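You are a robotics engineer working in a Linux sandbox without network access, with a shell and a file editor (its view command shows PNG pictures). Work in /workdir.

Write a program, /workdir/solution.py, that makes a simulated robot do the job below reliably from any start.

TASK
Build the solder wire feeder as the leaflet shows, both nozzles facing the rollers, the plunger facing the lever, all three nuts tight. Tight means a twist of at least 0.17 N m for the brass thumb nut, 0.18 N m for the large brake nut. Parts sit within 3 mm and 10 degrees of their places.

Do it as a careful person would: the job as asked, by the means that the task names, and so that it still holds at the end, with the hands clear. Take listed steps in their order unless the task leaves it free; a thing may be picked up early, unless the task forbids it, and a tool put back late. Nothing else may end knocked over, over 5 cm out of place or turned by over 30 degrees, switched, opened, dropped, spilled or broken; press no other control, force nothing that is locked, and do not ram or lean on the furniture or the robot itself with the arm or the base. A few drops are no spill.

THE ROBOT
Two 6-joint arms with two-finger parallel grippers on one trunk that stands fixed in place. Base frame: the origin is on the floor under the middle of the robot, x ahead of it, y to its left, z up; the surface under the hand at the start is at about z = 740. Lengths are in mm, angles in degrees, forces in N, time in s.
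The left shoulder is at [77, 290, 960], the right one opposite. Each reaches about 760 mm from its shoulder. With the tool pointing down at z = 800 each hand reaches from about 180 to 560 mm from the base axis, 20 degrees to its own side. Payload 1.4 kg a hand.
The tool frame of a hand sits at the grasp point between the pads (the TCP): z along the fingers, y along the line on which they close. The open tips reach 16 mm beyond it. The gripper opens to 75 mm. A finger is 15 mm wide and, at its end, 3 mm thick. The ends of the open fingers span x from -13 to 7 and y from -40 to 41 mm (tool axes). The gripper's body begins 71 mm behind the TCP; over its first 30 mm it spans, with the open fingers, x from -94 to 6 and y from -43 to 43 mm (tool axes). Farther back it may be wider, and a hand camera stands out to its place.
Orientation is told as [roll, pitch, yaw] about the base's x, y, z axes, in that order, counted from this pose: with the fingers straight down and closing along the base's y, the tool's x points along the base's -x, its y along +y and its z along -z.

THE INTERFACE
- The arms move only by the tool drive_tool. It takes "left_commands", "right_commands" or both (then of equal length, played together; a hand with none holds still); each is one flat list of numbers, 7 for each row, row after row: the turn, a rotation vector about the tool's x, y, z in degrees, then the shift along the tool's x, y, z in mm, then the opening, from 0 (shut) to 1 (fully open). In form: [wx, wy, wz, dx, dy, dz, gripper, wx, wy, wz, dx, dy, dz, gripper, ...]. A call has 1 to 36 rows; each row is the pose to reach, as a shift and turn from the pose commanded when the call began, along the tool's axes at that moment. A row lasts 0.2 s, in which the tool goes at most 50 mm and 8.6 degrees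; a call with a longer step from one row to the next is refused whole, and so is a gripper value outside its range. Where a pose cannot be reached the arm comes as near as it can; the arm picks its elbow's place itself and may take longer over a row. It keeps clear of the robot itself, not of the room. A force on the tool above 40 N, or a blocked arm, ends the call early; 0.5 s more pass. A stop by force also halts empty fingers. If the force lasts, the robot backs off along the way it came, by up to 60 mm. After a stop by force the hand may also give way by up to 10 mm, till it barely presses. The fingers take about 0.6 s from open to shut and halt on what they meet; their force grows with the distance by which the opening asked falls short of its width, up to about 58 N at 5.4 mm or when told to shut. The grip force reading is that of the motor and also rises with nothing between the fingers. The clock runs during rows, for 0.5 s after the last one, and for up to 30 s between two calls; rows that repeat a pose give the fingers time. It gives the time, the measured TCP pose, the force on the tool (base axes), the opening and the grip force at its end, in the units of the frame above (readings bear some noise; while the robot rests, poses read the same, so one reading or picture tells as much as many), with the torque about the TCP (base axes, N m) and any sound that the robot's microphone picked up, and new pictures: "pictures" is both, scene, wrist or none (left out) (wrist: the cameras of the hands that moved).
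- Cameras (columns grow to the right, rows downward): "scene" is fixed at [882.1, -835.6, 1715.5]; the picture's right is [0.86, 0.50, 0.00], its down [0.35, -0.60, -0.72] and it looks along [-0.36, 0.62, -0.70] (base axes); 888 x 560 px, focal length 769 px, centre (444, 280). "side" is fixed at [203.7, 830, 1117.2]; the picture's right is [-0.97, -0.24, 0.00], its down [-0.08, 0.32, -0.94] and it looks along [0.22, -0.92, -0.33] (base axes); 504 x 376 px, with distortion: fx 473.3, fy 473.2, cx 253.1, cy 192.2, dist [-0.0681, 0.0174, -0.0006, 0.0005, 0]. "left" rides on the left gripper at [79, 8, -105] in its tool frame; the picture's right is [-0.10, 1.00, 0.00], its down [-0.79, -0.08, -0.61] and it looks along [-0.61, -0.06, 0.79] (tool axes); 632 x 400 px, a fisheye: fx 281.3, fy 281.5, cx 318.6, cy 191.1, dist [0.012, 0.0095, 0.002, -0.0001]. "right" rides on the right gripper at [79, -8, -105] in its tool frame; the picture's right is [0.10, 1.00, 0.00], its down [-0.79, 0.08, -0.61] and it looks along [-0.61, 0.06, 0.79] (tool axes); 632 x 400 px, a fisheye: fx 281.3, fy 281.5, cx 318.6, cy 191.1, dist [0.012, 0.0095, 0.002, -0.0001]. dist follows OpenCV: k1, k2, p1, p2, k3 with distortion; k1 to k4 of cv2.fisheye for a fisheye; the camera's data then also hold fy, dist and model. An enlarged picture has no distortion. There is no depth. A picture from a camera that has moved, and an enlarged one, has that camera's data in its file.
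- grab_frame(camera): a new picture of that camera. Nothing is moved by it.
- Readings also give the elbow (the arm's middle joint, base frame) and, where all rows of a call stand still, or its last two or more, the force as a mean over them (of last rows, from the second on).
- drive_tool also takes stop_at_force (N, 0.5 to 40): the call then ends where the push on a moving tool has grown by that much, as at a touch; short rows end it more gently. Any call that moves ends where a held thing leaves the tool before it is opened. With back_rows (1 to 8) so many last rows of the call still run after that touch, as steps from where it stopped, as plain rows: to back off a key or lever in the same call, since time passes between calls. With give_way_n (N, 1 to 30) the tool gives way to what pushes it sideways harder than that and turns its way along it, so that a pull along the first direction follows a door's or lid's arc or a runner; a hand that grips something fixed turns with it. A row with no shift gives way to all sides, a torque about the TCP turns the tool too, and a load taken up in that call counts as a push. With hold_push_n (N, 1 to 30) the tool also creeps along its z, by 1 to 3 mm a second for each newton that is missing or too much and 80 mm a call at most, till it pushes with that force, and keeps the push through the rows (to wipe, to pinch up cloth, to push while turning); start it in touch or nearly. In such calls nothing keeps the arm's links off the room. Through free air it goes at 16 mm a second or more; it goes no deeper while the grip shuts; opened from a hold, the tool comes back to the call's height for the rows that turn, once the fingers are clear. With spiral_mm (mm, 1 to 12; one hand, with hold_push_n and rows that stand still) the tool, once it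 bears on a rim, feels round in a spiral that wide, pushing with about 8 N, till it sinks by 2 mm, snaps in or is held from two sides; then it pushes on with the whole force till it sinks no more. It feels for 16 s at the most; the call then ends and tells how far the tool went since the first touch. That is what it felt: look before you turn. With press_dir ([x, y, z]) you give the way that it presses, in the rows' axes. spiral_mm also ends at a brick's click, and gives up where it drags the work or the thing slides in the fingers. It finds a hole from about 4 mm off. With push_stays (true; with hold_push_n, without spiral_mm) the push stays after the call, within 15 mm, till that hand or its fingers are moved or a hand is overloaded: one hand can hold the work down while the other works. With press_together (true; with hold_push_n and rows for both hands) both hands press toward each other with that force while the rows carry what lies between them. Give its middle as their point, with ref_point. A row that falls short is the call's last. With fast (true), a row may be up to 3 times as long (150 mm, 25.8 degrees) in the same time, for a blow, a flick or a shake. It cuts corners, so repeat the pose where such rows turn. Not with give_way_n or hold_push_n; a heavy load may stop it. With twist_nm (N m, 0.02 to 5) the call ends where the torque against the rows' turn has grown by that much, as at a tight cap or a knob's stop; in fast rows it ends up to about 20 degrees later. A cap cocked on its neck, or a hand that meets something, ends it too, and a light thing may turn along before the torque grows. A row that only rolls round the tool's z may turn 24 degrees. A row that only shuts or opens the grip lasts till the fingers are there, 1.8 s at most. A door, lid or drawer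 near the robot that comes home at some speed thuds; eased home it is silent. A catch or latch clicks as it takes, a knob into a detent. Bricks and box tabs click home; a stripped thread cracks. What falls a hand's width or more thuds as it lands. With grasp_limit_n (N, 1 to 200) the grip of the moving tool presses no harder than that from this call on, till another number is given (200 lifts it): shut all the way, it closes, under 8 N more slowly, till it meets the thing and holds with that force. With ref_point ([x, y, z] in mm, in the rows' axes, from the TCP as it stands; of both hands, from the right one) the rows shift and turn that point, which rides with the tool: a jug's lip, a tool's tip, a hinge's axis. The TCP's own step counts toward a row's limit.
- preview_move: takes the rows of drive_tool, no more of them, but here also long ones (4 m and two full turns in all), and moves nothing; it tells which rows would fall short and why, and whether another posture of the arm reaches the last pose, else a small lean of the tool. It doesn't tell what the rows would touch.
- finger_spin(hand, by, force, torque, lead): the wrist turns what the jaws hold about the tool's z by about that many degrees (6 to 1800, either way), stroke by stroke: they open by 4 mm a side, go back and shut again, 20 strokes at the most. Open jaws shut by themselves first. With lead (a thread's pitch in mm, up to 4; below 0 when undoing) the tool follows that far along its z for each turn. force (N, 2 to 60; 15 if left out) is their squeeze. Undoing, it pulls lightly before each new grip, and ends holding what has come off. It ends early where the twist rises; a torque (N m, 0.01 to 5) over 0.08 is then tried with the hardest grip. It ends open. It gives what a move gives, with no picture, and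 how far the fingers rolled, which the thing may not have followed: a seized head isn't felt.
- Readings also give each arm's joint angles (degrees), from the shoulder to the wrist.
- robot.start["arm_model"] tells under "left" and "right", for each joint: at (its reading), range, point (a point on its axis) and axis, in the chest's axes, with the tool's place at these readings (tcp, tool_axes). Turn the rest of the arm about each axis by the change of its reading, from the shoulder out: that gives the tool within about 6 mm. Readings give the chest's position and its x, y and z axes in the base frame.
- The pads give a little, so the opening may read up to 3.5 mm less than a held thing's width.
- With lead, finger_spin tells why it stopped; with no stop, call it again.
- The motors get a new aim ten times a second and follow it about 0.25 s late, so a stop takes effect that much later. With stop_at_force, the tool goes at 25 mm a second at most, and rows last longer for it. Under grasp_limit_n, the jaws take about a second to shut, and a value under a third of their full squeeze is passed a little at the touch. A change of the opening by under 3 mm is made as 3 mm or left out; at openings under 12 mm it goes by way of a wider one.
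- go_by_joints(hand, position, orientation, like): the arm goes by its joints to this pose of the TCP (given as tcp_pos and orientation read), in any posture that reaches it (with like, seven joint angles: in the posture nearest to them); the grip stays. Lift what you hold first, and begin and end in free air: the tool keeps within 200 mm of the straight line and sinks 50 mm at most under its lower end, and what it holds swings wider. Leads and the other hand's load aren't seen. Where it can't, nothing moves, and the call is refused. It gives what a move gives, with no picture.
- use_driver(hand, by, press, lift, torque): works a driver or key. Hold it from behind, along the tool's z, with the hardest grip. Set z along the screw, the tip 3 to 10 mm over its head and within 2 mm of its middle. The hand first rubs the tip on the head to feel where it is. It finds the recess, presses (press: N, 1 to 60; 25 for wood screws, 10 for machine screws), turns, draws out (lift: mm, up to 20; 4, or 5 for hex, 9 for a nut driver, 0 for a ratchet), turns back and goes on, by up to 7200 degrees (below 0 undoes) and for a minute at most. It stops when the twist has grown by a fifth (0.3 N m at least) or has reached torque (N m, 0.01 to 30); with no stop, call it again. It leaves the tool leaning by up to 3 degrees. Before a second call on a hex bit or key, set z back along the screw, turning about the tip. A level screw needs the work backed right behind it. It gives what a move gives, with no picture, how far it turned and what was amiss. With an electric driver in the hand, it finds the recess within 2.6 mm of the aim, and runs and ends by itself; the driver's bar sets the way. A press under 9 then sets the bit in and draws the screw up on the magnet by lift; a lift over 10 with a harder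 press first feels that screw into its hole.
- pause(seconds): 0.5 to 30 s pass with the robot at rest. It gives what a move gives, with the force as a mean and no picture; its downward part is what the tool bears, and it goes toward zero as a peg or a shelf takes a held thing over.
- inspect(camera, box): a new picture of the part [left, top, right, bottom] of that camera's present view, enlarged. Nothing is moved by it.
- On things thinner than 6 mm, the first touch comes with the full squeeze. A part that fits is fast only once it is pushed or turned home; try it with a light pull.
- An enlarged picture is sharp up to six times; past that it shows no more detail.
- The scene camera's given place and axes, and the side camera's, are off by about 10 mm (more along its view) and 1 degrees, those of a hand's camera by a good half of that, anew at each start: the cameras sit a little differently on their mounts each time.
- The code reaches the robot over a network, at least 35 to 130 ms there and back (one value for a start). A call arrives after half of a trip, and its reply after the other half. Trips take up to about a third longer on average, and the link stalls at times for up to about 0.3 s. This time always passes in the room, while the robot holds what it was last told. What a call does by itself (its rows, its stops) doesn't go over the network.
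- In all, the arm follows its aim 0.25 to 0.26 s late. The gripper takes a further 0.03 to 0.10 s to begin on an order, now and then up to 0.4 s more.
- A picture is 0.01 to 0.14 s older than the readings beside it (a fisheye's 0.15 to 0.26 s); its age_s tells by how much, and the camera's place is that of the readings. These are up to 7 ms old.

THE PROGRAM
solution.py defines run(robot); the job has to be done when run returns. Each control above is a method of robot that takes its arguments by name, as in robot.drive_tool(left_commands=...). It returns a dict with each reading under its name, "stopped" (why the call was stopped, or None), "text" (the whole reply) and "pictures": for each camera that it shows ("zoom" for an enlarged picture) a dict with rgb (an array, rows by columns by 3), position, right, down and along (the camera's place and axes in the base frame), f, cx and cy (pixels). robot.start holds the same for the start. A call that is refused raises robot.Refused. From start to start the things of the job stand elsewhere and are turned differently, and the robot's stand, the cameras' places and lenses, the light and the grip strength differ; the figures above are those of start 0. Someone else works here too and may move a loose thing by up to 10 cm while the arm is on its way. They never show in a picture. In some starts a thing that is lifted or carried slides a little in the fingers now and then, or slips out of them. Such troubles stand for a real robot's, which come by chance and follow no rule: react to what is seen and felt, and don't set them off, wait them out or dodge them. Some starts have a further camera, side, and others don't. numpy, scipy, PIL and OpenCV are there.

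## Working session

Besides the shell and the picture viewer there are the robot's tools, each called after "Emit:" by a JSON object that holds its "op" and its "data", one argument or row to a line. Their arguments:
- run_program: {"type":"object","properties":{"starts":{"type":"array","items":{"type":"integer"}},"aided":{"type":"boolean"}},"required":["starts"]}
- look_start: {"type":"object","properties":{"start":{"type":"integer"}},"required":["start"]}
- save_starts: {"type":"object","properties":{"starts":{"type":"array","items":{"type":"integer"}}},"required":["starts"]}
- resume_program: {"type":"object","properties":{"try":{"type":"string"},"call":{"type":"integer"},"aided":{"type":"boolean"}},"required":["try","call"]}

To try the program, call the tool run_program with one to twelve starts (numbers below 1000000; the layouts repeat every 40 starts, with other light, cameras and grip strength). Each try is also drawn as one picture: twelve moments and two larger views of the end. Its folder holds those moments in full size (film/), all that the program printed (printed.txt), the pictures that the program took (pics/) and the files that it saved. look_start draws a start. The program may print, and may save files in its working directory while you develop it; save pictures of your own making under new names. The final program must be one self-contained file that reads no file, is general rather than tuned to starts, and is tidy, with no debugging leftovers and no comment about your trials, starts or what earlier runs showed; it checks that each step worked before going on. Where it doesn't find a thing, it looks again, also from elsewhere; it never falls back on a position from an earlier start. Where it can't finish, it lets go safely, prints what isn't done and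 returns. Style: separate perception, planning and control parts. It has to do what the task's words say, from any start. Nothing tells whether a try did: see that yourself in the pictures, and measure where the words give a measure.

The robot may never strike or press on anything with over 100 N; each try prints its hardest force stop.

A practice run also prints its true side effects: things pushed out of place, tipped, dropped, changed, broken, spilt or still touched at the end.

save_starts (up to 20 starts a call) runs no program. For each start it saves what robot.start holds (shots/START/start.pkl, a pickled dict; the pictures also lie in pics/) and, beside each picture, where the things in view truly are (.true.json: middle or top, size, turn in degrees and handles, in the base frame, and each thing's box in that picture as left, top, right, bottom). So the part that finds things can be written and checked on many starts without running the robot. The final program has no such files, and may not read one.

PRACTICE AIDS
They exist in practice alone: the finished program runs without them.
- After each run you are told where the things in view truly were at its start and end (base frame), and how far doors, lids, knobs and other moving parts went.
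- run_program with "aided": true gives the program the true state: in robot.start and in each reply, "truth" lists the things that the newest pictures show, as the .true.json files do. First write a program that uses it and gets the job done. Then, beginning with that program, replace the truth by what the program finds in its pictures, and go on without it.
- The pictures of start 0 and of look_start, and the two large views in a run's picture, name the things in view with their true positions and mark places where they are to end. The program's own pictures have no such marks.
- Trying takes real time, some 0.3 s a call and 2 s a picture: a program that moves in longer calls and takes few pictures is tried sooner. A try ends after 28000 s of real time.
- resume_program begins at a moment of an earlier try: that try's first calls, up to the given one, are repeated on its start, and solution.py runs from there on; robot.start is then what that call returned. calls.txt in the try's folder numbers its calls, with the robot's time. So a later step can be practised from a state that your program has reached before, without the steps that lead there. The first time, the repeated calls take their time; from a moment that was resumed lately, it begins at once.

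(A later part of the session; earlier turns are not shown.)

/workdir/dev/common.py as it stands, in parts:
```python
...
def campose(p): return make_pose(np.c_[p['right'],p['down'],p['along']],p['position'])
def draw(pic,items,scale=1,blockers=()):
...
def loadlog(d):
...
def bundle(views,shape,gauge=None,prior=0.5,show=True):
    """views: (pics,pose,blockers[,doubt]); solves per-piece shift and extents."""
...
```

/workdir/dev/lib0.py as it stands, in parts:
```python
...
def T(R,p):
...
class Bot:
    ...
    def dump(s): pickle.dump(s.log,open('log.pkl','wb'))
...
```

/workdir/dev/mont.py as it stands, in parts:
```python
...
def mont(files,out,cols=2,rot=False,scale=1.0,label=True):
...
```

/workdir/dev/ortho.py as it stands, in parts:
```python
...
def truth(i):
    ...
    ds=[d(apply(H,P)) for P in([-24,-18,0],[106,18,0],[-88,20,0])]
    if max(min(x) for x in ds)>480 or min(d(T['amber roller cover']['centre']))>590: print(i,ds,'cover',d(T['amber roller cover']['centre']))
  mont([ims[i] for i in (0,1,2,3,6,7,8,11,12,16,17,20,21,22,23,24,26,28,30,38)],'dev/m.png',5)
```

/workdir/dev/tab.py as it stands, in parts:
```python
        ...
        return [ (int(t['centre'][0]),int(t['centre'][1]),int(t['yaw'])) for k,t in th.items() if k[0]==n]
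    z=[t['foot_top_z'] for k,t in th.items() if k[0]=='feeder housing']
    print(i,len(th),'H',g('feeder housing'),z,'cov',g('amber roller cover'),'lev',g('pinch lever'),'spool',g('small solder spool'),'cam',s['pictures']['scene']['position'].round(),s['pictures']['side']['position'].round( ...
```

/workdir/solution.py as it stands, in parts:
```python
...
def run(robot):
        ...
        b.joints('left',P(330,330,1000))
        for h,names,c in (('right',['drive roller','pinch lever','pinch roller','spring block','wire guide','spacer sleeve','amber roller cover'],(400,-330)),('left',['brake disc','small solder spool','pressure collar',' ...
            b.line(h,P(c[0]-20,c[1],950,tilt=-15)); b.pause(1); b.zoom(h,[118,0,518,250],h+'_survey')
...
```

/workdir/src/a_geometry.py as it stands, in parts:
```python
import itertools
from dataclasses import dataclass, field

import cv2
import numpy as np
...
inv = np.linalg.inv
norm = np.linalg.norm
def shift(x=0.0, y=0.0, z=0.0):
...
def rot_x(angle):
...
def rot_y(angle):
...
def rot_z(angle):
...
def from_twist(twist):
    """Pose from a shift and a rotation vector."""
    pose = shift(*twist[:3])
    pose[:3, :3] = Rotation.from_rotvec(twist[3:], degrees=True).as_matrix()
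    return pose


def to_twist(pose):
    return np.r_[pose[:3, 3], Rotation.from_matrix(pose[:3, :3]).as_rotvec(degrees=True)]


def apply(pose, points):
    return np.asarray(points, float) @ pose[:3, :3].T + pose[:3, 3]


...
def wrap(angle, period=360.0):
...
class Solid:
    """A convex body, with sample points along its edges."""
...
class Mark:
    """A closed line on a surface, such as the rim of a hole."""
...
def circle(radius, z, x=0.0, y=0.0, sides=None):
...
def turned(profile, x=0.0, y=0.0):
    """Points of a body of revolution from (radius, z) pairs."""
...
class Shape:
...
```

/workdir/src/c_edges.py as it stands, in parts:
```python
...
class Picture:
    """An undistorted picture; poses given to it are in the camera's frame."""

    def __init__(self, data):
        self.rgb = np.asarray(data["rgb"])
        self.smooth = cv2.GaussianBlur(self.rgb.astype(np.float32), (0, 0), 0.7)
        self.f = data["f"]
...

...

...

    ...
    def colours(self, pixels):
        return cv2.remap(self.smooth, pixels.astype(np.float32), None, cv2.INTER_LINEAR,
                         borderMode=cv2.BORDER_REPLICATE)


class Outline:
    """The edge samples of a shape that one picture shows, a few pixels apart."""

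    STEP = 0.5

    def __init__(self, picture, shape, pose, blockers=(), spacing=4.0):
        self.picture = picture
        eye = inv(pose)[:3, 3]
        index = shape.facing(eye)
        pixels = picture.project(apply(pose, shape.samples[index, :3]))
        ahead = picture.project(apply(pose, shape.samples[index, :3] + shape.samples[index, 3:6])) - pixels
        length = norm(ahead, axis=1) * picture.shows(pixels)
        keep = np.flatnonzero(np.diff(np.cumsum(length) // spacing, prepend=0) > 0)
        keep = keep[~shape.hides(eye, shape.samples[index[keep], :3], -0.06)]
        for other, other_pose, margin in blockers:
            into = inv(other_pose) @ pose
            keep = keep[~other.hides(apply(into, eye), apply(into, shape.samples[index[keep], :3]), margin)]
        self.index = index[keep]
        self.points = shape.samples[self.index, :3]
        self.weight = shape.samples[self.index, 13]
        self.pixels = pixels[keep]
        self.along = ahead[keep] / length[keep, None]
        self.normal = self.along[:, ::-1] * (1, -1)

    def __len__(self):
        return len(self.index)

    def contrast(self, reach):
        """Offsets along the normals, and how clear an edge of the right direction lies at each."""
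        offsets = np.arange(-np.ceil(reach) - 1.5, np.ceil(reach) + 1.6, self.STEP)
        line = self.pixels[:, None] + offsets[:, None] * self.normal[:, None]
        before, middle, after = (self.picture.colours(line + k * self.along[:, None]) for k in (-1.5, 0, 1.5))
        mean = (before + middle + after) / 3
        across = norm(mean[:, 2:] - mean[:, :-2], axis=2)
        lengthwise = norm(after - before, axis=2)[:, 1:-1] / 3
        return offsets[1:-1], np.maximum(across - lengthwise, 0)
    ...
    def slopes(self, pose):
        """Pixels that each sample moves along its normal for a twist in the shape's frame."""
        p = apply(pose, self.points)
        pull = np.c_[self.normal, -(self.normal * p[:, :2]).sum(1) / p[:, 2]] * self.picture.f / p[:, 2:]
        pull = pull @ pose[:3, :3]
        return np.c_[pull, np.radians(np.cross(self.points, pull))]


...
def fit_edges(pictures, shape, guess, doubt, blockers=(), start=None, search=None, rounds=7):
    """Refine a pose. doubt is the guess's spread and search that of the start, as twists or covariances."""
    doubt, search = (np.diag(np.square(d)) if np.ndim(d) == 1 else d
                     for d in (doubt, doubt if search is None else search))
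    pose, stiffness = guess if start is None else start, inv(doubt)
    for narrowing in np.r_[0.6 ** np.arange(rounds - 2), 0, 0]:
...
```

View /workdir/dev/m.png

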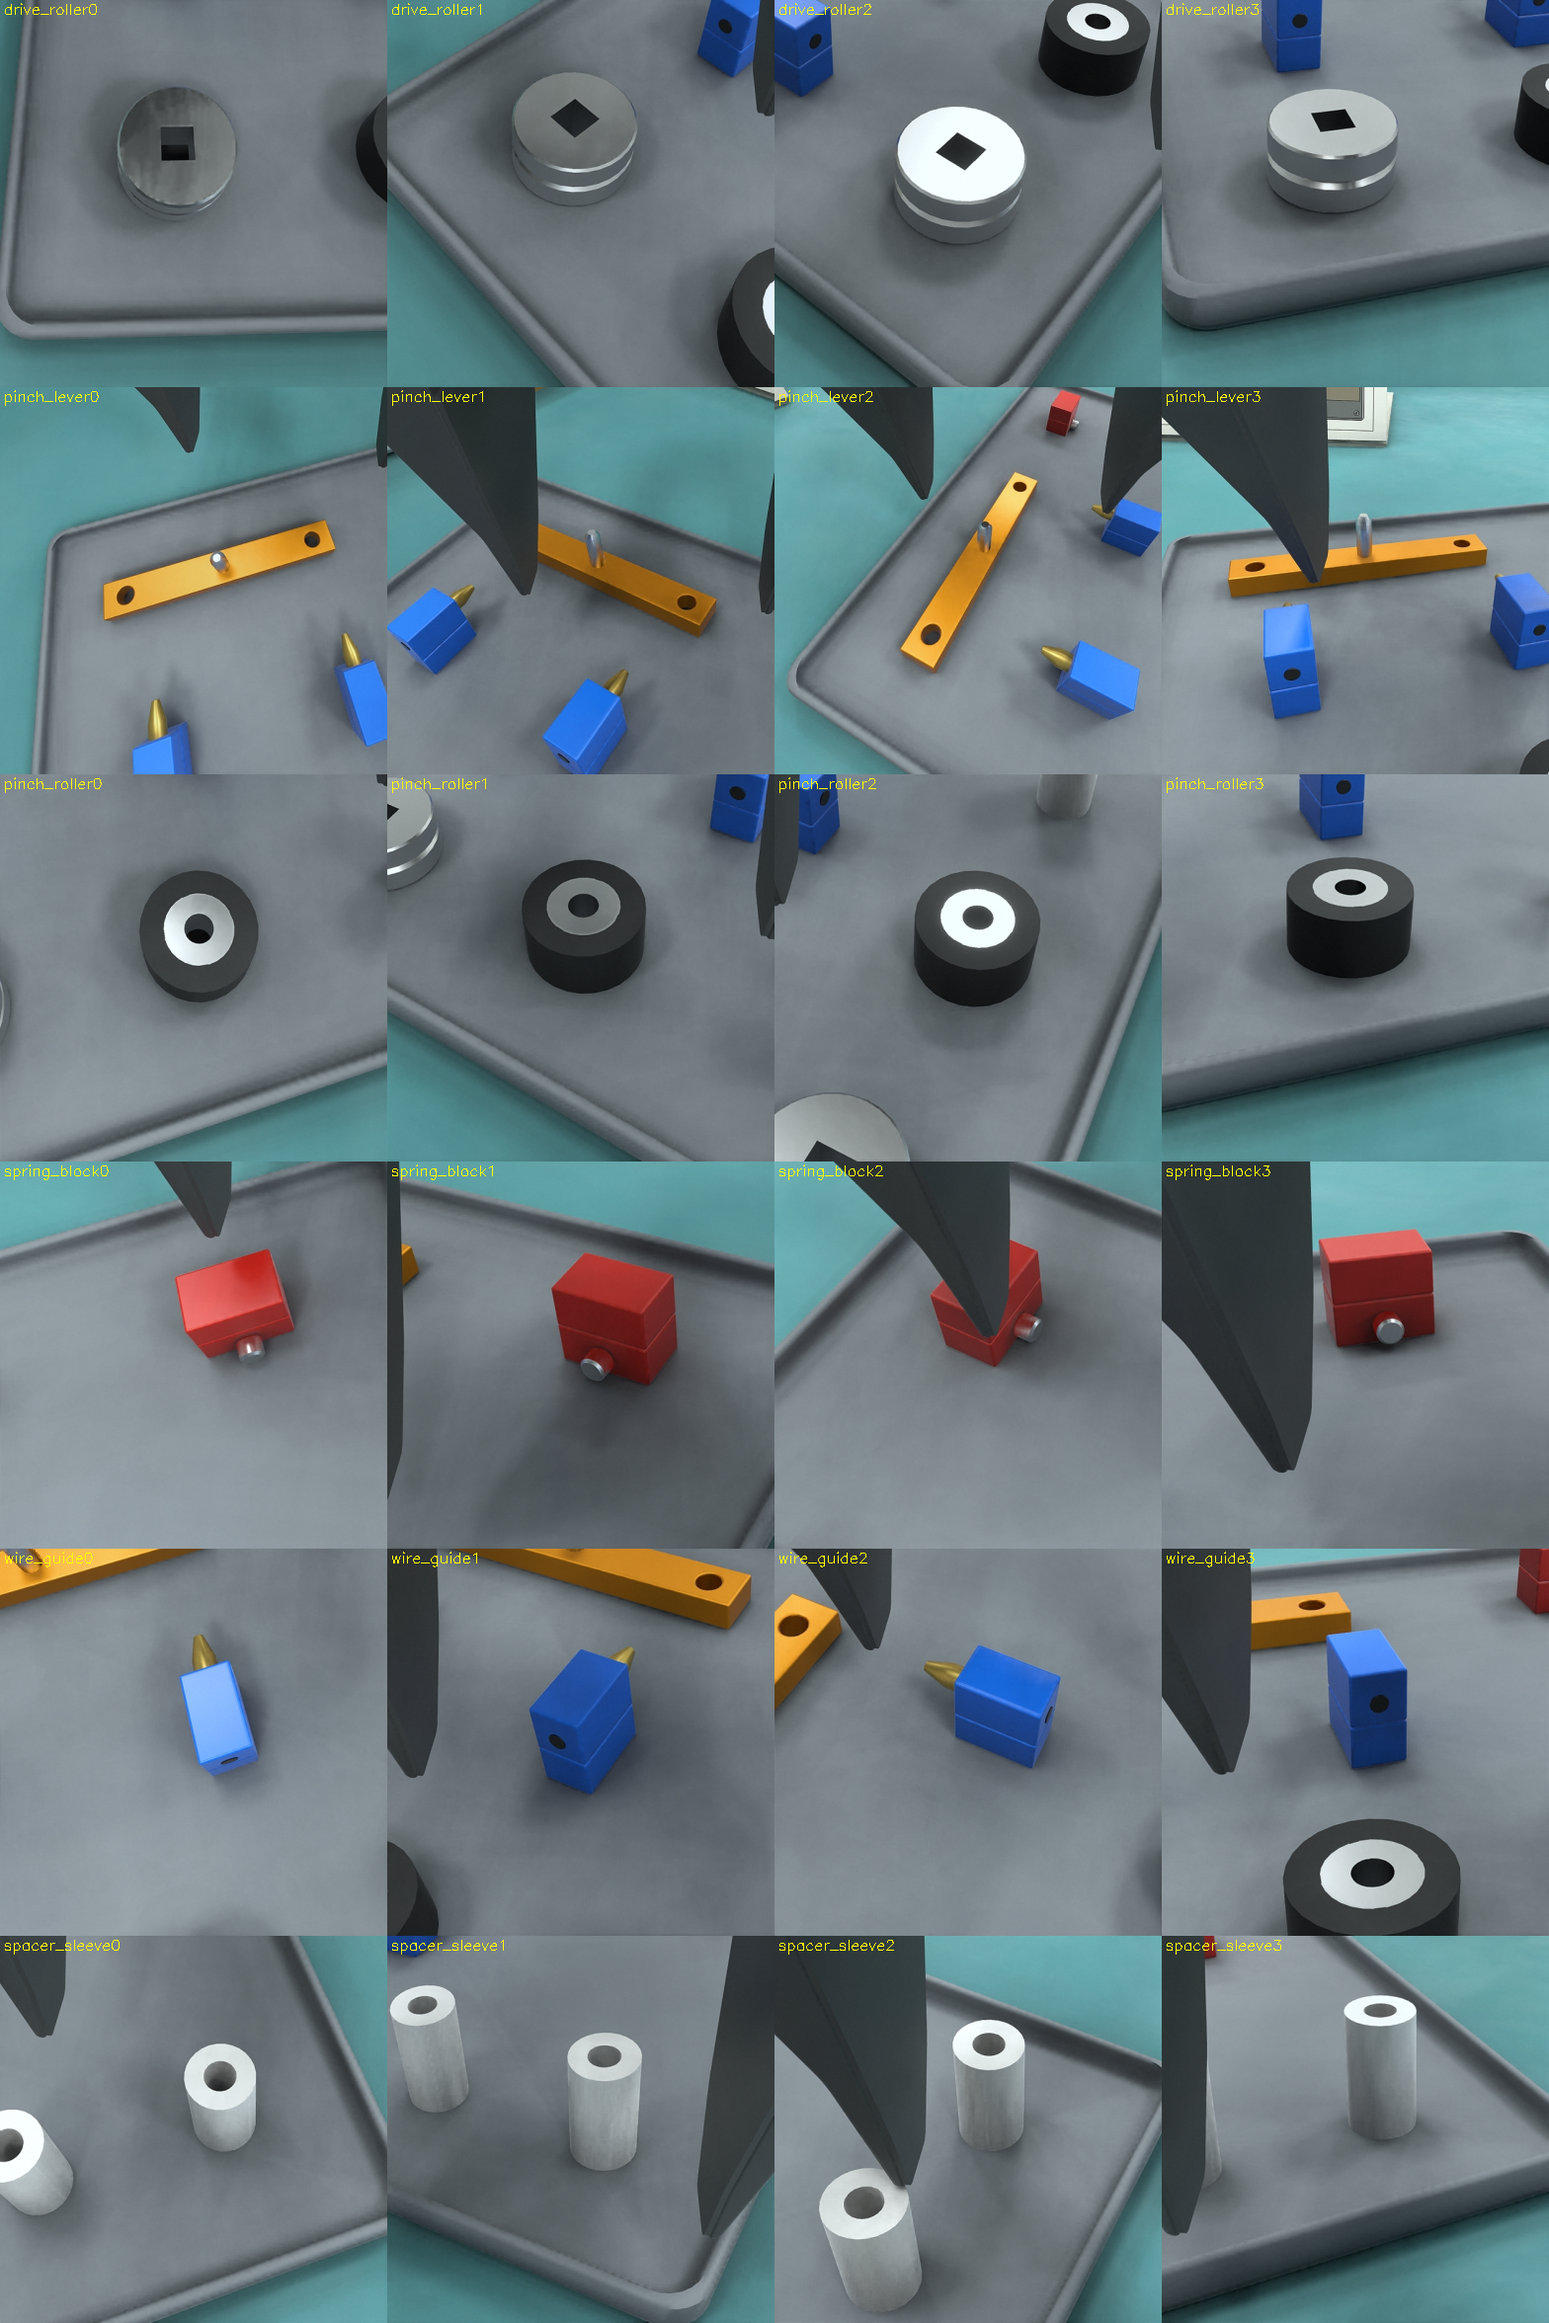

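View /workdir/dev/m2.png

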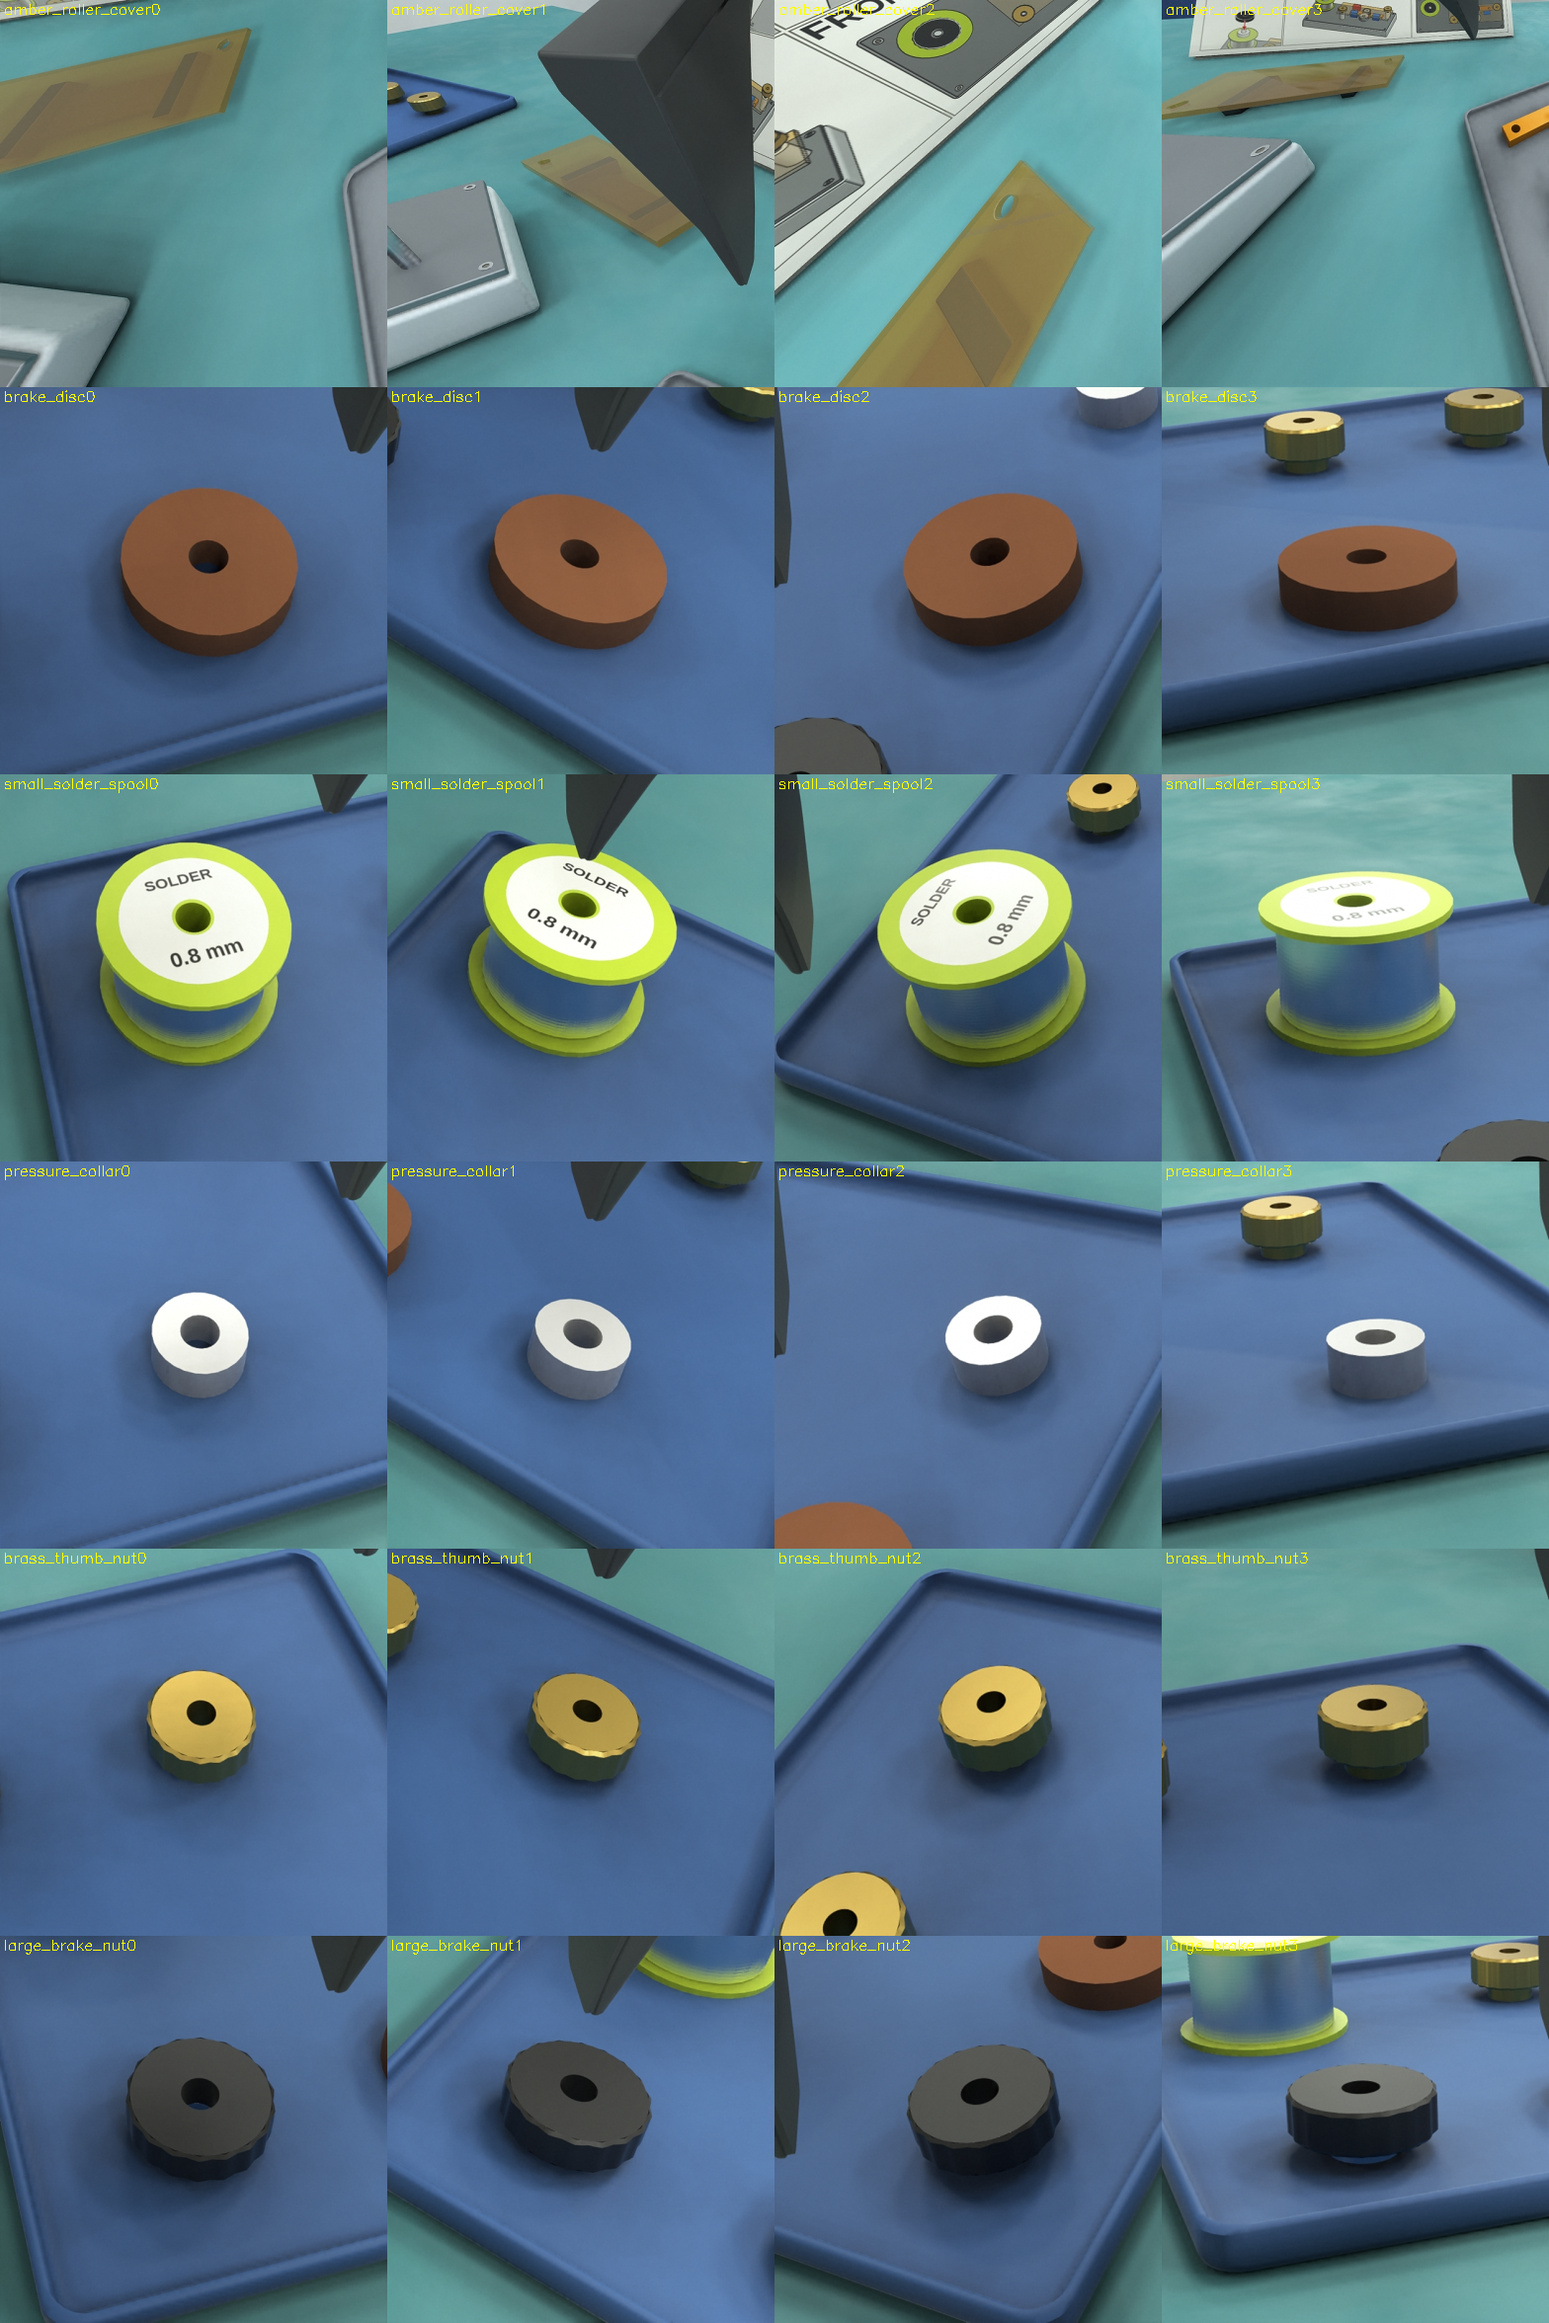

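```bash
cd /workdir && cat >> src/b_models.py <<'EOF'


def ring(radius, height, *rims):
    return Shape(Solid(turned([(radius, 0), (radius, height)])), *[Mark(circle(r, height)) for r in rims])


def thumb_nut(radius, hub, bore):
    return Shape(Solid(turned([(radius, 5), (radius, 14)]), crease=100, weight=0.3),
                 Solid(turned([(radius - 0.9, 14), (radius - 0.9, 15)]), weight=0),
                 Solid(turned([(hub, 0), (hub, 5)]), weight=0.5),
                 Mark(circle(radius - 0.9, 15)), Mark(circle(bore, 15), weight=2))


@dataclass(eq=False)
class Kind:
    """A sort of part. Its frame lies in the middle of its underside."""
    name: str
    shape: Shape
    top: float                  # height of its top face
    symmetry: float             # turn after which it looks the same, 0 if round
    colour: tuple               # ranges of hue, saturation and value on its top face
    spots: tuple                # where on the top face that colour is


def around(radius):
    return (radius, 0), (0, radius), (-radius, 0), (0, -radius)


ANY_HUE = (0, 360)
BASE = Kind("housing", HOUSING, 0, 360, (ANY_HUE, (0, 0.35), (0.1, 1)), around(30))
DRIVE = Kind("drive roller", Shape(
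    Solid(turned([(13.4, 0), (14, 0.6), (14, 5.5), (12.5, 7)]), weight=0.6),
    Solid(turned([(12.5, 7), (14, 8.5), (14, 13.4), (13.4, 14)]), weight=0.6),
    Mark(square(3.8, 14), weight=2)), 14, 90, (ANY_HUE, (0, 0.3), (0.15, 1)), around(9))
LEVER = Kind("pinch lever", Shape(
    Solid(block((-50, 50), (-7, 7), (0, 8))), Solid(turned([(3, 8), (3, 23), (1.8, 25)])),
    Mark(circle(3.3, 8, -41)), Mark(circle(3.3, 8, 41))), 8, 180, ((15, 60), (0.3, 1), (0.3, 1)), around(5))
PINCH = Kind("pinch roller", ring(13.5, 14, 8, 3.3), 14, 0, (ANY_HUE, (0, 0.5), (0, 0.55)), around(11))
SPRING = Kind("spring block", Shape(
    Solid(block((-11, 11), (-7, 7), (0, 20))),
    Solid(apply(shift(0, 0, 4) @ rot_x(90), turned([(3.4, 7), (3.4, 9)])), weight=0),
    Solid(apply(shift(0, 0, 4) @ rot_x(90), turned([(2.7, 9), (2.7, 12)])))),
    20, 360, ((-20, 15), (0.3, 1), (0.2, 1)), around(4))
GUIDE = Kind("wire guide", Shape(
    Solid(block((-10, 10), (-6, 6), (0, 22))),
    Solid(apply(shift(0, 0, 15) @ rot_y(90), turned([(2.8, 10), (2.8, 13), (1.2, 20)]))),
    Mark(apply(shift(0, 0, 15) @ rot_y(-90), circle(2.1, 10)), (-1, 0, 0))),
    22, 360, ((195, 240), (0.3, 1), (0.3, 1)), around(3.5))
SLEEVE = Kind("spacer sleeve", ring(7.5, 27, 3.3), 27, 0, (ANY_HUE, (0, 0.25), (0.45, 1)), around(5.4))
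COVER = Kind("cover", Shape(
    Solid(block((-79, 79), (-28, 28), (0, 5))), Mark(circle(3.5, 5, -65, -18)), Mark(circle(3.5, 5, 65, 18))),
    5, 180, ((20, 80), (0.15, 0.9), (0.2, 1)), around(18))
BRASS_NUT = Kind("brass nut", thumb_nut(12.3, 7.5, 3.2), 15, 0, ((20, 75), (0.15, 1), (0.15, 1)), around(7.5))
DISC = Kind("brake disc", ring(20, 9, 4.4), 9, 0, ((0, 45), (0.2, 0.9), (0.15, 1)), around(12))
SPOOL = Kind("spool", Shape(
    Solid(turned([(26, 0), (26, 2)]), weight=0.6), Solid(turned([(22, 2), (22, 30)]), crease=100, weight=0.3),
    Solid(turned([(26, 30), (26, 32)])), Mark(circle(20, 32)), Mark(circle(4.4, 32))),
    32, 0, ((50, 100), (0.2, 1), (0.3, 1)), around(23))
COLLAR = Kind("pressure collar", ring(11, 10, 4.4), 10, 0, (ANY_HUE, (0, 0.25), (0.35, 1)), around(7.7))
BRAKE_NUT = Kind("brake nut", thumb_nut(16.8, 9, 4.2), 15, 0, (ANY_HUE, (0, 0.45), (0, 0.65)), around(10))
KINDS = (DRIVE, LEVER, PINCH, SPRING, GUIDE, SLEEVE, COVER, BRASS_NUT, DISC, SPOOL, COLLAR, BRAKE_NUT)
EOF
python3 - <<'EOF'
import re
s=open('/workdir/src/a_geometry.py').read()
s=s.replace("from dataclasses import dataclass, field\n","from dataclasses import dataclass, field\nfrom functools import cached_property\n")
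s=s.replace('''    """Pose from a shift and a rotation vector."""
    pose = shift(*twist[:3])
    pose[:3, :3] = Rotation.from_rotvec(twist[3:], degrees=True).as_matrix()
    return pose
''','''    """Pose from a shift and a rotation vector, or many poses from as many rows."""
    twist = np.asarray(twist, float)
    pose = np.tile(np.eye(4), twist.shape[:-1] + (1, 1))
    pose[..., :3, 3] = twist[..., :3]
    pose[..., :3, :3] = Rotation.from_rotvec(twist[..., 3:], degrees=True).as_matrix()
    return pose
''').replace('''    return np.r_[pose[:3, 3], Rotation.from_matrix(pose[:3, :3]).as_rotvec(degrees=True)]
''','''    return np.concatenate([pose[..., :3, 3], Rotation.from_matrix(pose[..., :3, :3]).as_rotvec(degrees=True)], -1)


def carried(covariance, pose):
    """The covariance of a twist, told in the frame of a pose that rides along with it."""
    back = inv(pose)
    adjoint = np.kron(np.eye(2), back[:3, :3])
    adjoint[:3, 3:] = np.radians(np.cross(back[:3, 3], back[:3, :3].T).T)
    return adjoint @ covariance @ adjoint.T


def spread_of(across, up, tilt, yaw):
    return np.diag(np.square([across, across, up, tilt, tilt, yaw], dtype=float))
''')
open('/workdir/src/a_geometry.py','w').write(s)
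s=open('/workdir/src/c_edges.py').read()
s=s.replace('''                         borderMode=cv2.BORDER_REPLICATE)

''','''                         borderMode=cv2.BORDER_REPLICATE)

    def cells(self, pixels):
        whole = np.clip(np.rint(pixels), 0, self.size - 1).astype(int)
        return whole[..., 1], whole[..., 0]

    @cached_property
    def hsv(self):
        return cv2.cvtColor(cv2.blur(self.smooth, (3, 3)) / 255, cv2.COLOR_RGB2HSV)

    def has_colour(self, pixels, colour):
        (low, high), hsv = np.transpose(colour), self.hsv[self.cells(pixels)]
        hsv[..., 0] = (hsv[..., 0] - low[0]) % 360 + low[0]
        return ((hsv >= low) & (hsv <= high + 1e-3)).all(-1) & self.shows(pixels)

    @cached_property
    def edge_map(self):
        """For each direction and pixel, the nearest edge pixel of about that direction."""
        soft = cv2.GaussianBlur(self.smooth, (0, 0), 0.8)
        dx, dy = (cv2.Sobel(soft, cv2.CV_32F, *order) for order in ((1, 0), (0, 1)))
        level = max(22.0, 4.0 * np.median(np.hypot(dx, dy)[::4, ::4]))
        rows, columns = np.nonzero(cv2.Canny(dx.astype(np.int16), dy.astype(np.int16), level, 1.7 * level, None, True))
        dx, dy = dx[rows, columns], dy[rows, columns]
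        heading = np.degrees(np.arctan2(2 * (dx * dy).sum(1), (dx * dx - dy * dy).sum(1))) / 2 + 90
        nearest = np.empty((self.DIRECTIONS, *self.rgb.shape[:2], 2), np.int16)
        for k in range(self.DIRECTIONS):
            chosen = np.abs(wrap(heading - k * 180 / self.DIRECTIONS, 180)) < 21
            blank = np.ones(self.rgb.shape[:2], np.uint8)
            blank[rows[chosen], columns[chosen]] = 0
            labels = cv2.distanceTransformWithLabels(blank, cv2.DIST_L2, 3, labelType=cv2.DIST_LABEL_PIXEL)[1]
            nearest[k] = np.vstack([(-999, -999), np.c_[columns, rows][chosen]]).astype(np.int16)[labels]
        return nearest

    def nearest_edge(self, pixels, along):
        direction = np.rint(np.arctan2(along[..., 1], along[..., 0]) * self.DIRECTIONS / np.pi).astype(int)
        return self.edge_map[(direction % self.DIRECTIONS, *self.cells(pixels))]

''').replace('''camera's frame."""

    def __init__(self, data):''','''camera's frame."""

    DIRECTIONS = 8

    def __init__(self, data):''')
s=s.replace('''as twists or covariances."""
    doubt, search = (np.diag(np.square(d)) if np.ndim(d) == 1 else d
                     for d in (doubt, doubt if search is None else search))
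''','''as covariances."""
    search = doubt if search is None else search
''')
s=s.replace('''        p = apply(pose, self.points)
        pull = np.c_[self.normal, -(self.normal * p[:, :2]).sum(1) / p[:, 2]] * self.picture.f / p[:, 2:]
        pull = pull @ pose[:3, :3]
        return np.c_[pull, np.radians(np.cross(self.points, pull))]
''','''        p = apply(pose, self.points)
        inward = -(self.normal * p[..., :2]).sum(-1, keepdims=True) / p[..., 2:]
        pull = np.concatenate([self.normal + 0 * inward, inward], -1) * self.picture.f / p[..., 2:] @ pose[..., :3, :3]
        return np.concatenate([pull, np.radians(np.cross(self.points, pull))], -1)
''').replace("blockers=(), spacing=4.0):","blockers=(), spacing=4.0, most=900):").replace('''        keep = np.flatnonzero(np.diff(np.cumsum(length) // spacing, prepend=0) > 0)
''','''        keep = np.flatnonzero(np.diff(np.cumsum(length) // max(spacing, length.sum() / most), prepend=0) > 0)
''')
s+='''

def snap(picture, shape, guess, doubt, blockers, tries):
    """Draw many poses around a guess onto the nearest edges. Gives their scores and the poses."""
    outline = Outline(picture, shape, guess, blockers, 2.0, 80 + 15 * len(shape.solids))
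    if len(outline) < 12:
        return np.zeros(1), guess[None]
    twists = np.random.default_rng(0).multivariate_normal(np.zeros(6), doubt, tries, method="cholesky")
    twists[0] = 0
    poses, stiffness = guess @ from_twist(twists), inv(doubt)
    fine = 1.0 + 0.2 * picture.f / norm(guess[:3, 3])
    coarse = max(0.04 * norm(np.ptp(outline.pixels, axis=0)), 2 * fine)
    for width in np.geomspace(coarse, fine, 9):
        pixels = picture.project(apply(poses, outline.points))
        gap = picture.nearest_edge(pixels, outline.along) - pixels
        weight = outline.weight / (1 + (gap * gap).sum(-1) / width ** 2) ** 2 / width ** 2
        slopes = outline.slopes(poses)
        weighted = (slopes * weight[..., None]).swapaxes(1, 2)
        pull = weighted @ (gap * outline.normal).sum(-1, keepdims=True) - stiffness @ twists[..., None]
        poses = poses @ from_twist(np.linalg.solve(weighted @ slopes + stiffness, pull)[..., 0])
        twists = to_twist(inv(guess) @ poses)
    pixels = picture.project(apply(poses, outline.points))
    gap = picture.nearest_edge(pixels, outline.along) - pixels
    scores = np.exp(-0.5 * (gap * gap).sum(-1) / fine ** 2) @ outline.weight / (outline.weight.sum() + 3)
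    return scores - 0.002 * (twists @ stiffness * twists).sum(1), poses


def locate(pictures, shape, guesses, doubt, blockers=(), tries=40, finalists=3):
    """The best fit of a shape near any of the guesses; the first picture leads the search."""
    found = [(score, pose, guess) for guess in guesses
             for score, pose in zip(*snap(pictures[0], shape, guess, doubt, blockers, tries))]
    found.sort(key=lambda item: -item[0])
    fits, starts = [], []
    for score, pose, guess in found:
        if len(fits) == finalists or score < found[0][0] - 0.15:
            break
        if all(norm(pose[:3, 3] - p[:3, 3]) > 2 or norm(pose[:3, :3] - p[:3, :3]) > 0.3 for p in starts):
            starts.append(pose)
            fits.append(fit_edges(pictures, shape, guess, doubt, blockers, pose, spread_of(0.4, 0.4, 0.1, 0.1), 4))
    return max(fits, key=lambda fit: fit.support)


def scan(picture, kind, plane, xs, ys, count):
    """Poses of a kind standing on a plane, best first, at which its top face matches the picture."""
    samples = kind.shape.samples
    rim = samples[(np.abs(samples[:, 2] - kind.top) < 0.01) & (np.abs(samples[:, 5]) < 0.01)]
    run = np.cumsum(norm(rim[:, 3:6], axis=1))
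    rim = rim[np.searchsorted(run, np.linspace(0, run[-1], 32, endpoint=False))]
    reach = norm(rim[:, :2], axis=1).max()
    step = max(1.5, reach / 18)
    grid = np.stack(np.meshgrid(np.arange(*xs, step), np.arange(*ys, step), 0.0), -1).reshape(-1, 1, 3)
    spots = picture.project(apply(plane, grid + [(*spot, kind.top) for spot in kind.spots]))
    grid = grid[picture.has_colour(spots, kind.colour).mean(1) >= (0.5 if kind.symmetry else 0.75)]
    if not len(grid):
        return []
    yaws = np.arange(0, 180, np.degrees(1.5 * step / reach)) if kind.symmetry > 90 else [0]
    scores = []
    for yaw in yaws:
        pixels, ahead = (picture.project(apply(plane, grid + apply(rot_z(yaw), points)))
                         for points in (rim[:, :3], rim[:, :3] + rim[:, 3:6]))
        gap = norm(picture.nearest_edge(pixels, ahead - pixels) - pixels, axis=2)
        scores.append(np.exp(-0.5 * (gap / (0.7 * step * picture.f / apply(plane, grid)[..., 2] + 0.5)) ** 2).mean(1))
    best, scores, poses = np.argmax(scores, axis=0), np.max(scores, axis=0), []
    while len(poses) < count and scores.max() > 0.35:
        k = scores.argmax()
        poses.append(shift(*grid[k, 0]) @ rot_z(yaws[best[k]]))
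        scores[norm(grid[:, 0] - grid[k], axis=1) < max(8, reach / 4)] = 0
    return poses
'''
open('/workdir/src/c_edges.py','w').write(s)
s=open('/workdir/src/a_geometry.py').read()
s=s.replace('''    return np.asarray(points, float) @ pose[:3, :3].T + pose[:3, 3]
''','''    origin = pose[:, None, :3, 3] if pose.ndim == 3 else pose[:3, 3]
    return np.asarray(points, float) @ pose[..., :3, :3].swapaxes(-1, -2) + origin
''')
open('/workdir/src/a_geometry.py','w').write(s)
EOF
cat > dev/a5.py <<'EOF'
from common import *
from ortho import truth
L=loadlog('012_start0'); T={t['name']:t for t in truth(0)}
NAMES={'drive roller':DRIVE,'pinch lever':LEVER,'pinch roller':PINCH,'spring block':SPRING,'wire guide':GUIDE,'spacer sleeve':SLEEVE,'amber roller cover':COVER,'brake disc':DISC,'small solder spool':SPOOL,'pressure collar':COLLAR,'brass thumb nut':BRASS_NUT,'large brake nut':BRAKE_NUT}
ims=[]; out={}
for n,K in NAMES.items():
    if len(sys.argv)>1 and not any(a in n for a in sys.argv[1:]): continue
    t=T[n]; W=shift(*t['centre'][:2],t['foot_top_z'][0])@rot_z(t['yaw']); views=[]
    h='right' if t['centre'][1]<0 else 'left'
    for k in range(4):
        p,l,c=L[n.replace(' ','_')+str(k)]; pic=Picture(p); C=campose(p); G=inv(C)@W
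        bl=gripper_blockers(inv(C)@lib0.pose(l,h),75,3)
        D=carried(spread_of(6,6,2.5,2.5),G)+spread_of(2,.5,.1,2)
        t0=time.time(); F=locate([pic],K.shape,[G],D,bl,300)
        print(n,k,round(F.support,2),F.count,to_twist(inv(G)@F.pose),round(time.time()-t0,2))
        if F.support>.5: views.append(([pic],F.pose,bl))
        out[n,k]=F.pose
        if k in(1,3):
            u=pic.project(apply(F.pose,K.shape.points)); lo=np.maximum(u.min(0)-15,0).astype(int); s=int(np.ptp(u,axis=0).max()+30)
            ims.append(cv2.resize(draw(pic,[(K.shape,F.pose)],1,bl)[lo[1]:lo[1]+s,lo[0]:lo[0]+s],(260,260)))
    if views: bundle(views,K.shape,gauge=[(0,0),(0,1),(0,2),(0,5)])
mont(ims,'dev/m.png',6); pickle.dump(out,open('dev/pp.pkl','wb'))
EOF
python3 dev/a5.py | grep -v ^piece
```

```text
drive roller 0 0.83 296 [-3.91  2.78  6.87  3.14  1.92 -0.55] 0.26
drive roller 1 0.78 301 [-5.64  3.06  9.86  2.82  2.57  0.22] 0.19
drive roller 2 0.69 252 [-5.05 -0.94  9.43  2.52  1.4  -0.34] 0.22
drive roller 3 0.66 267 [-6.96 -2.16 13.27  2.57  1.65  0.38] 0.25
0 [0. 0.] [14.01 14.01] 0.0 7.0 | [ 0.    0.   -0.    1.11 -0.79  0.  ] 465 0.85
1 [0. 0.] [14.01 14.01] 7.0 14.0 | [-0.   -0.02  0.01  0.13 -1.24 -0.5 ] 1040 0.84
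2 [0. 0.] [3.8 3.8] 14.0 14.0 | [-0.01 -0.01  0.07  0.   -0.51 -0.51] 160 1.0
pinch lever 0 0.84 323 [ 2.1   3.27  1.96  1.62 -1.13 -1.13] 0.27
pinch lever 1 0.8 245 [-1.64  7.58  6.38  4.18  1.82 -0.19] 0.17
pinch lever 2 0.85 319 [ 2.67  1.04  6.16  1.88  0.27 -0.69] 0.19
pinch lever 3 0.8 265 [-3.8   7.07 10.99  4.36  1.21  0.59] 0.23
0 [0. 0.] [50.  7.] 0.0 8.0 | [ 0.    0.   -0.   -0.07  0.11 -0.  ] 1490 0.94
1 [0. 0.] [3.01 3.01] 8.0 25.0 | [-0.66 -0.14  0.06 -0.25  0.43  0.03] 263 0.61
2 [-41.  -0.] [3.27 3.27] 8.0 8.0 | [ 0.05  0.13  0.09  0.   -0.09 -0.09] 81 0.36
3 [41. -0.] [3.27 3.27] 8.0 8.0 | [ 0.09 -0.03  0.29  0.    0.1   0.1 ] 100 0.8
pinch roller 0 1.0 292 [ 0.96  0.96  5.55  2.94  1.5  -0.3 ] 0.23
pinch roller 1 0.99 331 [-0.75  3.95  9.09  3.22  1.77 -0.38] 0.2
pinch roller 2 1.0 337 [-0.26 -0.66  8.79  2.69  0.97 -1.56] 0.24
pinch roller 3 1.0 311 [-2.81 -0.29 14.    2.96  1.13  0.58] 0.24
0 [0. 0.] [13.52 13.52] 0.0 14.0 | [-0.   -0.    0.   -0.03  0.02 -0.  ] 960 0.99
1 [0. 0.] [7.99 7.99] 14.0 14.0 | [0.   0.   0.01 0.   0.01 0.01] 320 1.0
2 [ 0. -0.] [3.27 3.27] 14.0 14.0 | [-0.   -0.    0.02  0.    0.    0.  ] 112 1.0
spring block 0 0.84 144 [ 6.06  4.87  4.33  2.89 -0.33 -1.18] 0.27
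spring block 1 0.76 184 [ 4.96  7.47  9.28  3.91  1.03 -0.22] 0.27
spring block 2 0.69 68 [ 8.32  3.91  7.3   3.63 -0.5  -1.04] 0.17
spring block 3 0.8 123 [ 4.63  6.35 15.47  4.47 -0.04 -0.06] 0.16
0 [0. 0.] [11.  7.] 0.0 20.0 | [ 0.   -0.    0.   -0.08  0.04 -0.  ] 556 0.91
2 [  0.  -10.5] [2.72 1.5 ] 1.28 6.72 | [-0.03  0.05  0.31  0.05  0.46 -0.22] 166 0.49
wire guide 0 0.75 115 [-2.75 -1.83  3.69  0.8  -2.38 -0.39] 0.24
wire guide 1 0.74 178 [ 1.02 -0.18  7.1   1.44 -3.84 -0.29] 0.27
wire guide 2 0.79 177 [-5.14 -2.88  7.29 -0.02 -2.57 -0.4 ] 0.24
wire guide 3 0.82 176 [-2.56 -0.03 13.28  0.79 -3.8   0.61] 0.25
0 [0. 0.] [10.  6.] 0.0 22.0 | [-0.    0.   -0.   -0.03 -0.04 -0.  ] 734 0.86
1 [15.  0.] [5.   2.82] 12.18 17.82 | [ 0.55 -0.03 -0.26  0.29 -0.03  0.34] 78 0.83
2 [-10.   0.] [0.   2.08] 12.92 17.08 | [-0.2   0.01  0.   -0.06  0.03  0.08] 87 0.7
spacer sleeve 0 0.95 166 [ 5.2   0.06  6.22  3.16  0.54 -0.96] 0.23
spacer sleeve 1 0.99 199 [ 6.01  2.01 10.23  3.6   0.68 -0.57] 0.2
spacer sleeve 2 0.97 194 [ 4.71 -0.41 10.16  3.1  -0.27 -1.97] 0.22
spacer sleeve 3 0.84 158 [ 4.34 -1.53 15.66  3.39 -0.32 -1.23] 0.24
0 [0. 0.] [7.52 7.52] 0.0 27.0 | [ 0.    0.   -0.   -0.01 -0.01  0.  ] 714 0.96
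1 [ 0. -0.] [3.27 3.27] 27.0 27.0 | [-0.   -0.    0.12  0.   -0.01 -0.01] 112 1.0
amber roller cover 0 0.97 367 [-2.32 23.37 32.78  5.25  2.54  0.47] 0.21
amber roller cover 1 0.97 168 [-7.11  4.25 20.31  2.53  3.06  0.91] 0.15
amber roller cover 2 0.92 261 [-1.88  1.99 17.52  3.16  1.94  0.09] 0.22
amber roller cover 3 1.0 338 [-5.69 -2.62 21.3   2.64  1.99  1.05] 0.23
0 [0. 0.] [79. 28.] 0.0 5.0 | [-0.    0.    0.    0.09  0.12  0.  ] 1615 0.99
1 [-65. -18.] [3.47 3.47] 5.0 5.0 | [ 0.23 -0.19  0.2   0.   -0.18 -0.18] 38 0.92
2 [65. 18.] [3.47 3.47] 5.0 5.0 | [-0.05  0.15  0.39  0.   -0.21 -0.21] 59 0.9
brake disc 0 0.99 323 [ 5.43 -0.6  -2.67 -0.72 -1.25 -0.1 ] 0.17
brake disc 1 1.0 319 [ 2.08  1.63 -2.59 -0.77 -1.12  0.58] 0.21
brake disc 2 1.0 320 [ 6.3  -2.66 -3.34 -0.76 -1.38 -0.22] 0.2
brake disc 3 1.0 289 [ 4.62  0.58 -2.76 -0.6  -0.8  -0.97] 0.2
0 [0. 0.] [20.02 20.02] 0.0 9.0 | [-0.   -0.   -0.   -0.01 -0.01  0.  ] 1166 1.0
1 [0. 0.] [4.39 4.39] 9.0 9.0 | [0.   0.   0.12 0.   0.   0.  ] 242 1.0
small solder spool 0 0.85 572 [ 2.26 -0.01 -1.69 -0.44 -1.13  0.02] 0.25
small solder spool 1 0.77 522 [ 0.58  2.48 -0.94 -0.32 -1.01 -0.13] 0.26
small solder spool 2 0.72 513 [ 5.8  -1.47 -2.33 -0.35 -1.38 -0.34] 0.24
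small solder spool 3 0.73 517 [ 2.88  1.92 -1.11 -0.13 -0.79  0.18] 0.29
0 [0. 0.] [26.02 26.02] 0.0 2.0 | [-0.   -0.   -0.    0.02 -0.01 -0.  ] 740 0.96
1 [0. 0.] [22.02 22.02] 2.0 30.0 | [ 0.01  0.07 -0.13  0.    0.35  0.  ] 406 0.89
2 [0. 0.] [26.02 26.02] 30.0 32.0 | [ 0.    0.   -0.    0.01  0.01  0.06] 1023 0.98
3 [0. 0.] [20. 20.] 32.0 32.0 | [ 0.02 -0.01  0.01  0.    0.38  0.38] 545 1.0
4 [0. 0.] [4.39 4.39] 32.0 32.0 | [0.   0.01 0.34 0.   0.05 0.05] 125 1.0
pressure collar 0 0.99 199 [ 3.1  -1.49 -1.9  -0.95 -1.23 -0.26] 0.21
pressure collar 1 0.99 199 [ 3.07 -0.08 -2.04 -0.97 -1.06 -0.1 ] 0.19
pressure collar 2 0.95 195 [ 4.89 -4.   -3.29 -0.98 -1.39 -0.09] 0.19
pressure collar 3 0.9 165 [ 5.94 -0.9  -3.69 -0.83 -0.89 -0.86] 0.23
0 [0. 0.] [11.02 11.02] 0.0 10.0 | [ 0.    0.   -0.    0.01 -0.03  0.  ] 646 0.93
1 [0. 0.] [4.39 4.39] 10.0 10.0 | [-0.   -0.    0.1   0.   -0.01 -0.01] 241 1.0
brass thumb nut 0 0.8 162 [-2.95  2.65 -0.66  1.17  1.21  0.25] 0.22
brass thumb nut 1 0.88 178 [-4.03  0.52 -0.58  0.73  0.96 -0.56] 0.19
brass thumb nut 2 0.89 172 [-5.31  4.84 -2.02  0.91  1.37 -0.14] 0.25
brass thumb nut 3 0.81 142 [-4.99  1.93 -1.82  0.55  0.77 -0.66] 0.23
0 [0. 0.] [12.31 12.31] 5.0 14.0 | [ 0.    0.    0.   -0.13  0.86 -0.  ] 454 0.65
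2 [0. 0.] [7.52 7.52] 0.0 5.0 | [-0.04 -0.04 -0.5   0.    0.07  0.  ] 37 0.92
3 [ 0. -0.] [11.39 11.39] 15.0 15.0 | [-0.04 -0.05 -0.04  0.   -0.03 -0.03] 384 0.96
4 [0. 0.] [3.17 3.17] 15.0 15.0 | [-0.03 -0.02  0.1   0.   -0.03 -0.03] 111 1.0
large brake nut 0 0.73 251 [-3.55  0.43 -1.56  0.17  1.57  0.34] 0.3
large brake nut 1 0.8 223 [-1.04 -1.57 -0.93  0.39  1.   -0.38] 0.27
large brake nut 2 0.86 232 [-4.58  1.77 -1.69  0.36  1.44 -0.39] 0.27
large brake nut 3 0.84 197 [-3.17 -0.21 -1.    0.21  0.86 -0.49] 0.24
0 [0. 0.] [16.82 16.82] 5.0 14.0 | [-0.   -0.    0.   -0.11  0.58 -0.  ] 665 0.59
2 [0. 0.] [9.02 9.02] 0.0 5.0 | [-0.02 -0.05 -0.66  0.    0.07  0.  ] 34 0.85
3 [0. 0.] [15.9 15.9] 15.0 15.0 | [ 0.02  0.02 -0.01  0.   -0.13 -0.13] 659 0.83
4 [0. 0.] [4.19 4.19] 15.0 15.0 | [ 0.02  0.04  0.11  0.   -0.14 -0.14] 236 1.0
```

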